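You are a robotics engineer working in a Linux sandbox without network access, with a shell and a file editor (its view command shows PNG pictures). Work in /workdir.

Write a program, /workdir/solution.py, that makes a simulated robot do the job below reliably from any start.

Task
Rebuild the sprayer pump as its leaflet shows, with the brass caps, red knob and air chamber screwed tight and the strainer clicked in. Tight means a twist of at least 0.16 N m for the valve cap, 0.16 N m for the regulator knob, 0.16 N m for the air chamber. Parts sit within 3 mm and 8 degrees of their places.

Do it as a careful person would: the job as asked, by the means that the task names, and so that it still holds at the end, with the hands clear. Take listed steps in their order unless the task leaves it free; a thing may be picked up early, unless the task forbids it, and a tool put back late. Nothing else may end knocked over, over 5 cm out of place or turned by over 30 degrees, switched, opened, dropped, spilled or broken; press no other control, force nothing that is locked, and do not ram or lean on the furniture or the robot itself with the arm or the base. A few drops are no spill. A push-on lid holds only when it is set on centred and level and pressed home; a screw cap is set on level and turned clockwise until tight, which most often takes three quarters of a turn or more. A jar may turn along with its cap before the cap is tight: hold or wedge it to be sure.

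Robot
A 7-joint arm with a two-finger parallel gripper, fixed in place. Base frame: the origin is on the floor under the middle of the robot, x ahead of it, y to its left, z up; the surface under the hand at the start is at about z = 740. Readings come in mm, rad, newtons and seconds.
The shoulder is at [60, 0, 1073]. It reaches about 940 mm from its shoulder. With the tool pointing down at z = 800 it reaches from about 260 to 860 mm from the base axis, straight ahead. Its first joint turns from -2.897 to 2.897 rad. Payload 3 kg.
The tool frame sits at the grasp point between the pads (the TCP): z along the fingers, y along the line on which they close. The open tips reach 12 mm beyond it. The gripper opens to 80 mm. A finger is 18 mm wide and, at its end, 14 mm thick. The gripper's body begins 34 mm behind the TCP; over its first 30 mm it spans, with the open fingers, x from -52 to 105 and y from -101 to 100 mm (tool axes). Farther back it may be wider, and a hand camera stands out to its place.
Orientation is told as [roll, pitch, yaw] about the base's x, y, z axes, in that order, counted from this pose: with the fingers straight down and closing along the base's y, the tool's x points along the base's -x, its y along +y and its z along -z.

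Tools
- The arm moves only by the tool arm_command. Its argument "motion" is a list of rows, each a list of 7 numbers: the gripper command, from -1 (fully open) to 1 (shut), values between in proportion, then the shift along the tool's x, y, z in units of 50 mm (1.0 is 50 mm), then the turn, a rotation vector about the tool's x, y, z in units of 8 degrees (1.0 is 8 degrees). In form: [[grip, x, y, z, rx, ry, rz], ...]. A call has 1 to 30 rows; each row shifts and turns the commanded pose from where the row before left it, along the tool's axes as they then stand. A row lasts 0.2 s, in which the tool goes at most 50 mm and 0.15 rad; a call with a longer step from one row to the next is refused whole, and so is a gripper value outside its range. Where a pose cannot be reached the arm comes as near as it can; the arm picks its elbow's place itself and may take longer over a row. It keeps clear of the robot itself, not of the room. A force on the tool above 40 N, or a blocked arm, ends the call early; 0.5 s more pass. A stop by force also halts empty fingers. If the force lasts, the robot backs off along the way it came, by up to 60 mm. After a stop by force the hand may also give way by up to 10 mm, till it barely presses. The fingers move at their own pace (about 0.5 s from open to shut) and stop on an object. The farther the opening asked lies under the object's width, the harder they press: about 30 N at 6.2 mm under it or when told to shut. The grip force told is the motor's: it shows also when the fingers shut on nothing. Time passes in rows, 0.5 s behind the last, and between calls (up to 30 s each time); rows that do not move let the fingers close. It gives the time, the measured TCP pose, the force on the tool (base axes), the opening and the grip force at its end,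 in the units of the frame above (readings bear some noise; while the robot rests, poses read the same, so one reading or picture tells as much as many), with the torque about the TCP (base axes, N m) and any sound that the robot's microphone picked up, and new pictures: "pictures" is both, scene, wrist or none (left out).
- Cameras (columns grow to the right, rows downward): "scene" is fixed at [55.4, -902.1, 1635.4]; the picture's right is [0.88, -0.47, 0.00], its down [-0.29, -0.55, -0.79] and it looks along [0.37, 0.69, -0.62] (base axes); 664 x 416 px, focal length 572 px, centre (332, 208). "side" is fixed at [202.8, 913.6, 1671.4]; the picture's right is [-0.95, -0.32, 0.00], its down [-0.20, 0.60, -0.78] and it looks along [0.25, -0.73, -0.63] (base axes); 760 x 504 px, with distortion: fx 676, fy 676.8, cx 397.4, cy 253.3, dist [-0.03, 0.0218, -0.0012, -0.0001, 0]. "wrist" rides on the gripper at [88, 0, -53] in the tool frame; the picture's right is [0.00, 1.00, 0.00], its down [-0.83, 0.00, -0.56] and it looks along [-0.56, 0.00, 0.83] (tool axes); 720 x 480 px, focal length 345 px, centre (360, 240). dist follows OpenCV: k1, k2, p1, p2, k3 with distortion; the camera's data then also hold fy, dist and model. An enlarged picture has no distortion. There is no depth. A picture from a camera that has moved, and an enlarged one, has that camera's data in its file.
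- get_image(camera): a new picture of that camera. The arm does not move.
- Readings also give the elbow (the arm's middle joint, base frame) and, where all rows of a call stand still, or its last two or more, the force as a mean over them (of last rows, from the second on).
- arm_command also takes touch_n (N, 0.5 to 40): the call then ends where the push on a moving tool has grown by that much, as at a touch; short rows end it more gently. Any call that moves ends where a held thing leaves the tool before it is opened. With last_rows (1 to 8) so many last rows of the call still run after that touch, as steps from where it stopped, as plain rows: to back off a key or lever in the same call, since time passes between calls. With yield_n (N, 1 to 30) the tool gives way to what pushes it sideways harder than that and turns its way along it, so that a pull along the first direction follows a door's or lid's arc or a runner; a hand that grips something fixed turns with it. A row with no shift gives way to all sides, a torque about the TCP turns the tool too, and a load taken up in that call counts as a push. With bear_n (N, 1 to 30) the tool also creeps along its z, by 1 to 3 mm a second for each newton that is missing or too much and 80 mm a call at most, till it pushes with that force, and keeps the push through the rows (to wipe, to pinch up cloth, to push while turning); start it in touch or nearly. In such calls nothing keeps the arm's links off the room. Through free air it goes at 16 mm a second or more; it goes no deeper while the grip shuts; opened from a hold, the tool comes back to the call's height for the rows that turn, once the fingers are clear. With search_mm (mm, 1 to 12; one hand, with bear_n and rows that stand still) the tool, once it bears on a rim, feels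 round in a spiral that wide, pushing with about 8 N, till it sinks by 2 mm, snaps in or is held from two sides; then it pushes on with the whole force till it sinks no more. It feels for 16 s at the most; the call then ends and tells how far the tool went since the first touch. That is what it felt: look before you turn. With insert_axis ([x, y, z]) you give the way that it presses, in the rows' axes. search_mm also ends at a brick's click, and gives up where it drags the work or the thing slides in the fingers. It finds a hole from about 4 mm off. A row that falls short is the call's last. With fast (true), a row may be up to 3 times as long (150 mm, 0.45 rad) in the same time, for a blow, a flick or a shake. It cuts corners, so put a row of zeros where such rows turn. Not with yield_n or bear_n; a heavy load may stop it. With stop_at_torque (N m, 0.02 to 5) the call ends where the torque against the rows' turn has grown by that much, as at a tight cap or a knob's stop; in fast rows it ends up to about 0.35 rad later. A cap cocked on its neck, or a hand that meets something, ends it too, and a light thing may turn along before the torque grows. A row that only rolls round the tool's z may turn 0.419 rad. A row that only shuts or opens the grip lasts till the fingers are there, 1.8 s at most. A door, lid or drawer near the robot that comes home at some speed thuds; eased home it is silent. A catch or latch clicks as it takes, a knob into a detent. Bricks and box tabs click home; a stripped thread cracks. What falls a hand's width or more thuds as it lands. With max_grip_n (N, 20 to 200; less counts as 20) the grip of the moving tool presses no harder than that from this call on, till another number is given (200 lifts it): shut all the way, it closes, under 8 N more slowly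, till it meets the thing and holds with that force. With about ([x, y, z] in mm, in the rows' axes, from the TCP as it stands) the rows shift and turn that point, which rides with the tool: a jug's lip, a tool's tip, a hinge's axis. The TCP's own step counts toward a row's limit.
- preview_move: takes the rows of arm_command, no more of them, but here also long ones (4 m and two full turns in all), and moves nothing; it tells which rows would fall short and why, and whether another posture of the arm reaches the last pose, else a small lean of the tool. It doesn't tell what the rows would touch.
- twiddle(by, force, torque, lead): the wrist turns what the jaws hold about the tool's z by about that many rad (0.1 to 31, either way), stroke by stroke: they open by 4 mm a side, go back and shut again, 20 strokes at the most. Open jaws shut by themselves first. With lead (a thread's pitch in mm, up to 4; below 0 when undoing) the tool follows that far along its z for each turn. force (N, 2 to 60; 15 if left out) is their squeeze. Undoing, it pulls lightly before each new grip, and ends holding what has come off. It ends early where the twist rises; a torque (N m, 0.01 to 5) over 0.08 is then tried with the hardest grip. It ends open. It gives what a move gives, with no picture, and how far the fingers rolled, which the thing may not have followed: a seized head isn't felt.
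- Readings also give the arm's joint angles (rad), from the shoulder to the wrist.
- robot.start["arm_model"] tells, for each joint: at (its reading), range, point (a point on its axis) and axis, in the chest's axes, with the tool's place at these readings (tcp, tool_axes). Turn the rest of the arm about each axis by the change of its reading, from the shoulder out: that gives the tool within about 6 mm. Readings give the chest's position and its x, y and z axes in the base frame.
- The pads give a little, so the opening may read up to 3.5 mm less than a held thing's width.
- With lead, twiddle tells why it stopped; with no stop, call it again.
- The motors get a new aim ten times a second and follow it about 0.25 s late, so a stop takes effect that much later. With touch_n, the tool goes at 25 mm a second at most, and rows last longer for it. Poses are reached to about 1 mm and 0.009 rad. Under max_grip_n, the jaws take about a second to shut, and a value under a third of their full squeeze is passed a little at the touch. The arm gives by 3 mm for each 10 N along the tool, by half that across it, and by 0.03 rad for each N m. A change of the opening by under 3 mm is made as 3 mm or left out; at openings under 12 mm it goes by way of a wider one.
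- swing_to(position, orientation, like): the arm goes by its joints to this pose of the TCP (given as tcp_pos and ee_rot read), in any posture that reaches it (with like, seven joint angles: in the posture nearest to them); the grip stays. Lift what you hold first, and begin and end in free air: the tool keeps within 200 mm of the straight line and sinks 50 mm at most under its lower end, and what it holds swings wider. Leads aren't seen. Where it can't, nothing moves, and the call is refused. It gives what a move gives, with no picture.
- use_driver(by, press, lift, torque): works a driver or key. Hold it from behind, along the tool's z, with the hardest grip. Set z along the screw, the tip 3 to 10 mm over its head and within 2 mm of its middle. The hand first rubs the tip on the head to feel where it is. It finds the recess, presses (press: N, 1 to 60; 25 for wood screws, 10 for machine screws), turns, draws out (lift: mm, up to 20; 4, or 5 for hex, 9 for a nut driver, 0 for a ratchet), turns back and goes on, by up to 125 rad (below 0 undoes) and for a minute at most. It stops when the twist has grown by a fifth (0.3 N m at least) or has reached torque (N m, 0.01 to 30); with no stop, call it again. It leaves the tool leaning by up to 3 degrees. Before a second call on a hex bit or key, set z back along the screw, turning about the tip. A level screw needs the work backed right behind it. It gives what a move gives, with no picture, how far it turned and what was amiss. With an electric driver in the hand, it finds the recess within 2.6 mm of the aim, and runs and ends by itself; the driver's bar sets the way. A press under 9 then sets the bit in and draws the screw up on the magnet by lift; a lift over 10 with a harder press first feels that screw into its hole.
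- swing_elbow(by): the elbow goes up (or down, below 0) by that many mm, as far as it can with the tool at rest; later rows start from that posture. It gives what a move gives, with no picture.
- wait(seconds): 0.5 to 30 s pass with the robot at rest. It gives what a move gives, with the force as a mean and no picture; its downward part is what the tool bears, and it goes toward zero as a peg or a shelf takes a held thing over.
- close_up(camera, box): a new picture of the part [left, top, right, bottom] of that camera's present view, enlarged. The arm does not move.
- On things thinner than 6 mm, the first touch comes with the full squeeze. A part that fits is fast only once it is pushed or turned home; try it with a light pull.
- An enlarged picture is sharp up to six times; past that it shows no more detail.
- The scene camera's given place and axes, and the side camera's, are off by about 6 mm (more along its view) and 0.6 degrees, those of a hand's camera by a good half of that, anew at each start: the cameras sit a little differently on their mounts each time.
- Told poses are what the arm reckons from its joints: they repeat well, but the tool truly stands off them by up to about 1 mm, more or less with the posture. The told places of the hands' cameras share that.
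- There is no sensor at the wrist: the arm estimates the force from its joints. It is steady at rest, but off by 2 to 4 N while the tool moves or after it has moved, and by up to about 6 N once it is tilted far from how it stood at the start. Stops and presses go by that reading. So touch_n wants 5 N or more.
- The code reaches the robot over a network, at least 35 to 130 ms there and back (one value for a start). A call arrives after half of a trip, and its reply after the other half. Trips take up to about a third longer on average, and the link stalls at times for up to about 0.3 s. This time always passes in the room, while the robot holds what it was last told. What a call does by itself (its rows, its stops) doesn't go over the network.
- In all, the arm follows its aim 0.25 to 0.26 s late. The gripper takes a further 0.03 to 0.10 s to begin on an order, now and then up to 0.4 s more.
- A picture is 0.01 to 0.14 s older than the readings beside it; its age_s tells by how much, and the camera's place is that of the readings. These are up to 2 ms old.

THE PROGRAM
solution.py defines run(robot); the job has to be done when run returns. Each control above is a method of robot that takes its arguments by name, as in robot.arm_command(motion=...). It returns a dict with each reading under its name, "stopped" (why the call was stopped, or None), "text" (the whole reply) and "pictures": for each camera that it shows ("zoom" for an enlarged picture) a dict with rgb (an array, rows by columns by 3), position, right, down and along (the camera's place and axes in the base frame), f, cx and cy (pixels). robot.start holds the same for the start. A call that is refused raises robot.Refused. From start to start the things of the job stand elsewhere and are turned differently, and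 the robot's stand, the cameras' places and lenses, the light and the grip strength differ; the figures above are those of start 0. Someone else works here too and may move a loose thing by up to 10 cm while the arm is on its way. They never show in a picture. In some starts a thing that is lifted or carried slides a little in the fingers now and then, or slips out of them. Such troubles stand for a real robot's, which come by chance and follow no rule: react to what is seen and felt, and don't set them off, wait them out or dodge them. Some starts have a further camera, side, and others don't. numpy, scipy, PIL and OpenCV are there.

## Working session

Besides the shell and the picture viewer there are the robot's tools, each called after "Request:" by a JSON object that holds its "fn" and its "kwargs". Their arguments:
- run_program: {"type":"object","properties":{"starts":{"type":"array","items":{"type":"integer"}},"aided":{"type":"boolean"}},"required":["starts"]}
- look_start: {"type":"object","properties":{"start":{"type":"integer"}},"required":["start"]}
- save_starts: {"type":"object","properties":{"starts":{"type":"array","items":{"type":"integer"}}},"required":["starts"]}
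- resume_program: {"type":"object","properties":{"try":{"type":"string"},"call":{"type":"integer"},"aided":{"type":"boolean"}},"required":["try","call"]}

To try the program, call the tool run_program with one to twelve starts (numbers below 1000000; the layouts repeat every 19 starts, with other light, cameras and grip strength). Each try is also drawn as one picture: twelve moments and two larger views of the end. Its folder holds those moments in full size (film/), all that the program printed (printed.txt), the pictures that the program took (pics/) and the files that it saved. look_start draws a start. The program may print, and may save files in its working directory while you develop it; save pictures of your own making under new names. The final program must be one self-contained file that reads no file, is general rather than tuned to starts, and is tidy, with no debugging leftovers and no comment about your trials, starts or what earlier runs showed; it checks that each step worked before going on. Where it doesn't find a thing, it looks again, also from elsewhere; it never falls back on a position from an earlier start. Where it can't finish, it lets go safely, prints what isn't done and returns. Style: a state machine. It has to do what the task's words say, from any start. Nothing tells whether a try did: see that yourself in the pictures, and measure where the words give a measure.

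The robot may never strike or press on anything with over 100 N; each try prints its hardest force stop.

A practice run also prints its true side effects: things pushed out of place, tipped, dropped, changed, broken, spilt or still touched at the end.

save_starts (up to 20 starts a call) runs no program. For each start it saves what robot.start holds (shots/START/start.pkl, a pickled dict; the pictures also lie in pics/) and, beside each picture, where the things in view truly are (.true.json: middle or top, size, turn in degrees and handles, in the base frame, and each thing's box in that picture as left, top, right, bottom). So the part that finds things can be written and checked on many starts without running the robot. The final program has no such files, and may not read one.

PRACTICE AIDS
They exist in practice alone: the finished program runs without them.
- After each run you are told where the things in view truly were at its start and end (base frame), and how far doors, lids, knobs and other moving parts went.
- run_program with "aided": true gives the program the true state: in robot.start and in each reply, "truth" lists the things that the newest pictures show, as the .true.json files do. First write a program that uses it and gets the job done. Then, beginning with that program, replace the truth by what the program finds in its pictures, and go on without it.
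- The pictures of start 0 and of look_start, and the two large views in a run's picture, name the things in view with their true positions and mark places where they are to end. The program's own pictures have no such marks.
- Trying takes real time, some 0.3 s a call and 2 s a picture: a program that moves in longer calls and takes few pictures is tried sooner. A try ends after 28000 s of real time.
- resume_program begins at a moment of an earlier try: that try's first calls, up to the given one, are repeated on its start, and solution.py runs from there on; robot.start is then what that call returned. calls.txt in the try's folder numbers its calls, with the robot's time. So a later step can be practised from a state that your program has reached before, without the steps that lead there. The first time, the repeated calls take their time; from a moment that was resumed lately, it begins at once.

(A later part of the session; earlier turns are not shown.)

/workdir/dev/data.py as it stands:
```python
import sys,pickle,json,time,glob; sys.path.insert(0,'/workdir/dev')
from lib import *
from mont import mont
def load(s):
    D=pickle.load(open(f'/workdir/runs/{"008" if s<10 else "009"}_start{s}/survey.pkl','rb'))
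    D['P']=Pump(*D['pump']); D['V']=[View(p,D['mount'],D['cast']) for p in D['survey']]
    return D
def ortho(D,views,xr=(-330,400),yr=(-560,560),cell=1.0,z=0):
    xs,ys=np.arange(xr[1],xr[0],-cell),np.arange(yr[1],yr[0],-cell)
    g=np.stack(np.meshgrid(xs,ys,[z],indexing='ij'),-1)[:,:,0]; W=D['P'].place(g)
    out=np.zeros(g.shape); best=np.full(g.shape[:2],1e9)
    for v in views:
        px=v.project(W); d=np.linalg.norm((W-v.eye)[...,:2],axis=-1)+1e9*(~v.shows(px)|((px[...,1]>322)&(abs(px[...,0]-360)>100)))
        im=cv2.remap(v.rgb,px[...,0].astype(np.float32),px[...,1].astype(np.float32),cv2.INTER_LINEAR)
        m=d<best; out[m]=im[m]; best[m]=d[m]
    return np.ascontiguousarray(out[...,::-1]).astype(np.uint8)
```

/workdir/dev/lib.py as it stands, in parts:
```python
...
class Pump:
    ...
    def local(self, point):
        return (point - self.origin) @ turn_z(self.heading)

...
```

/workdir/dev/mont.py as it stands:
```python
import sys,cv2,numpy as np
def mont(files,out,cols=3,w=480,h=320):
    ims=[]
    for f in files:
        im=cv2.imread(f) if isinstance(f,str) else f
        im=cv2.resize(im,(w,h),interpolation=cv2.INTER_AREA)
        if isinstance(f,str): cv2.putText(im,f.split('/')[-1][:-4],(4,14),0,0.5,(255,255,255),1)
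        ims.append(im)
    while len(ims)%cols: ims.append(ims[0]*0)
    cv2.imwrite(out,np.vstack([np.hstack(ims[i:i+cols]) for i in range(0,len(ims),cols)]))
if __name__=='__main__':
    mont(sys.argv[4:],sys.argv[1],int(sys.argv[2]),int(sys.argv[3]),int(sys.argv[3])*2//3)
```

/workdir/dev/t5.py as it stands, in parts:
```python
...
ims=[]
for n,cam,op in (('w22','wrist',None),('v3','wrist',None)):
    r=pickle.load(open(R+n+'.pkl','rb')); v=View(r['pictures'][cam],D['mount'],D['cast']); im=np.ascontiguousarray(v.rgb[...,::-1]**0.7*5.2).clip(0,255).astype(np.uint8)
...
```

View /workdir/pics/m1.png

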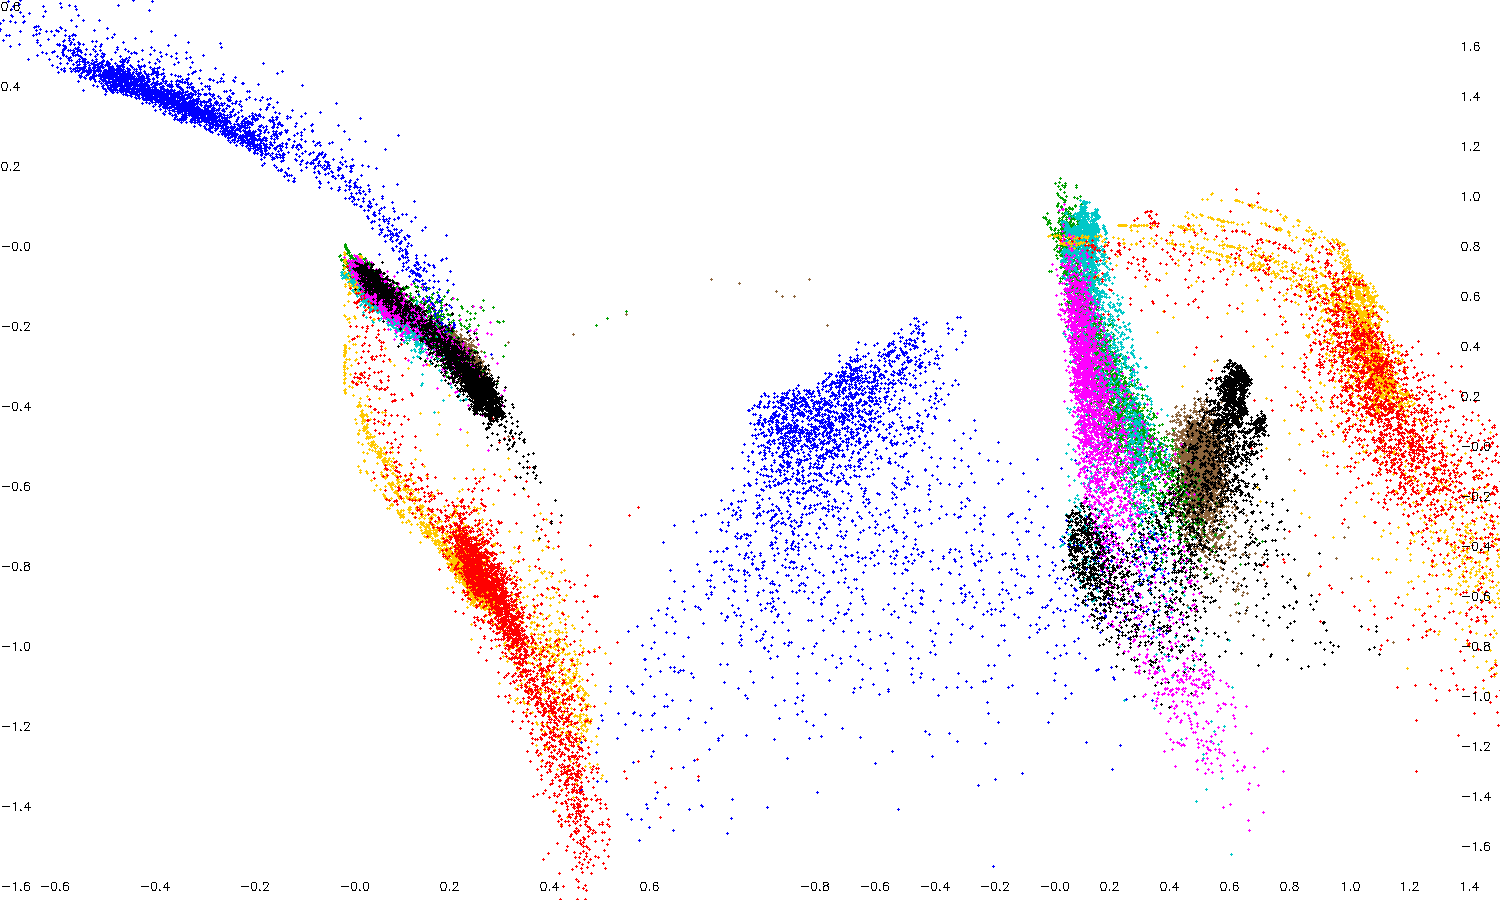

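```bash
cd /workdir/dev && sed -i "s|    A=Rotation.*|    A=v.told@CAMERA_AXES.T; p=v.picture['position']-A@CAMERA_AT; h=op/2|; s|(('w22','wrist',None),('v3','wrist',None))|(('w22','wrist',22),('v3','wrist',80))|" t5.py && python t5.py && echo ok
```

```text
ok
```

View /workdir/pics/m1.png

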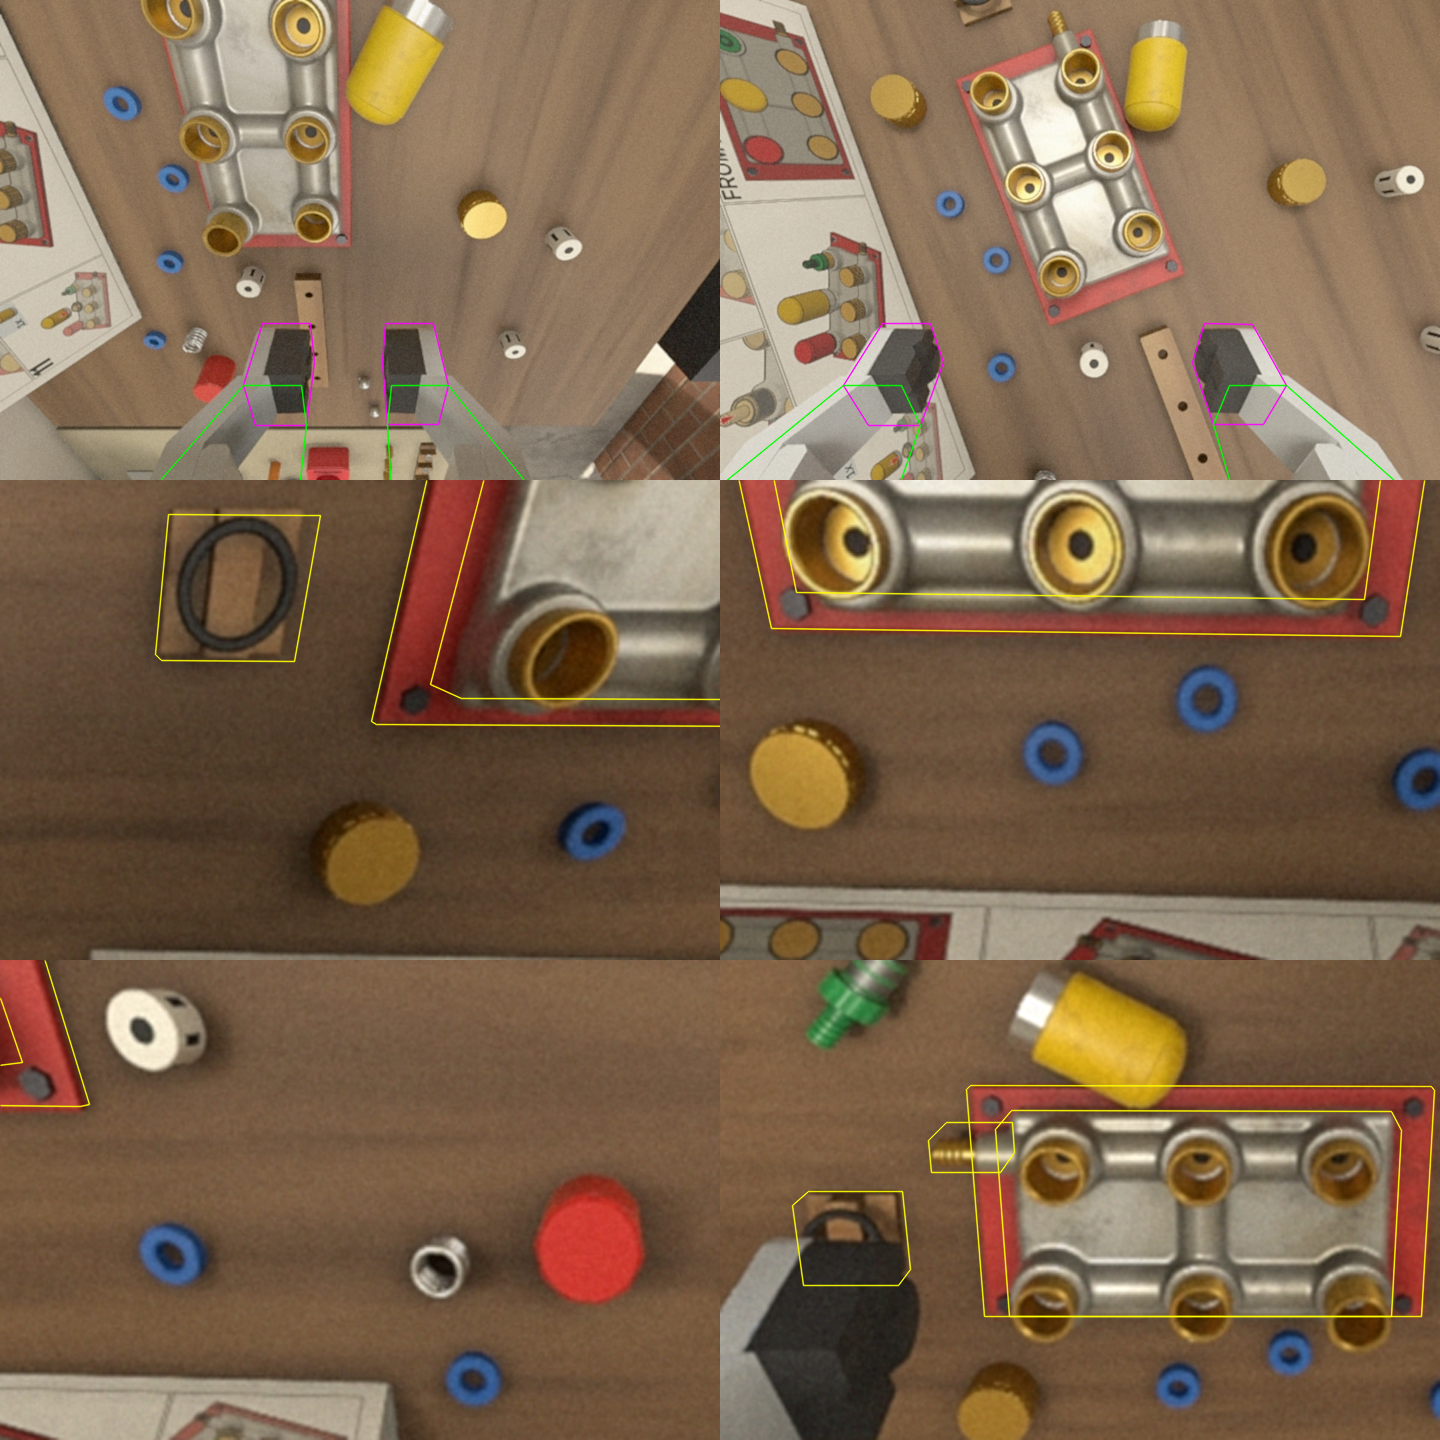

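```bash
cd /workdir/dev && cat > t6.py <<'EOF'
from data import *
ims=[]
for s in (0,4,7,13,5,2):
    D=load(s); st=pickle.load(open(f'/workdir/shots/{s}/start.pkl','rb'))
    im=ortho(D,D['V'],xr=(-600,420),yr=(-700,560),cell=2.0)
    for x in range(-600,421,100): cv2.putText(im,str(x),(0,int((420-x)/2)+4),0,.4,(0,255,255)); cv2.line(im,(35,int((420-x)/2)),(630,int((420-x)/2)),(0,120,120),1)
    for y in range(-600,561,200): cv2.putText(im,str(y),(int((560-y)/2)-10,505),0,.4,(0,255,255))
    b=D['P'].local(np.array([0,0,740.])); print(s,b.round())
    ims.append(im)
mont(ims,'/workdir/pics/m1.png',3,567,459)
EOF
python t6.py
```

```text
0 [-664.  112.   -0.]
4 [-715.  157.   -0.]
7 [-714.  113.    0.]
13 [-664.   12.   -0.]
5 [-664.  211.    0.]
2 [-664.   65.   -0.]
```

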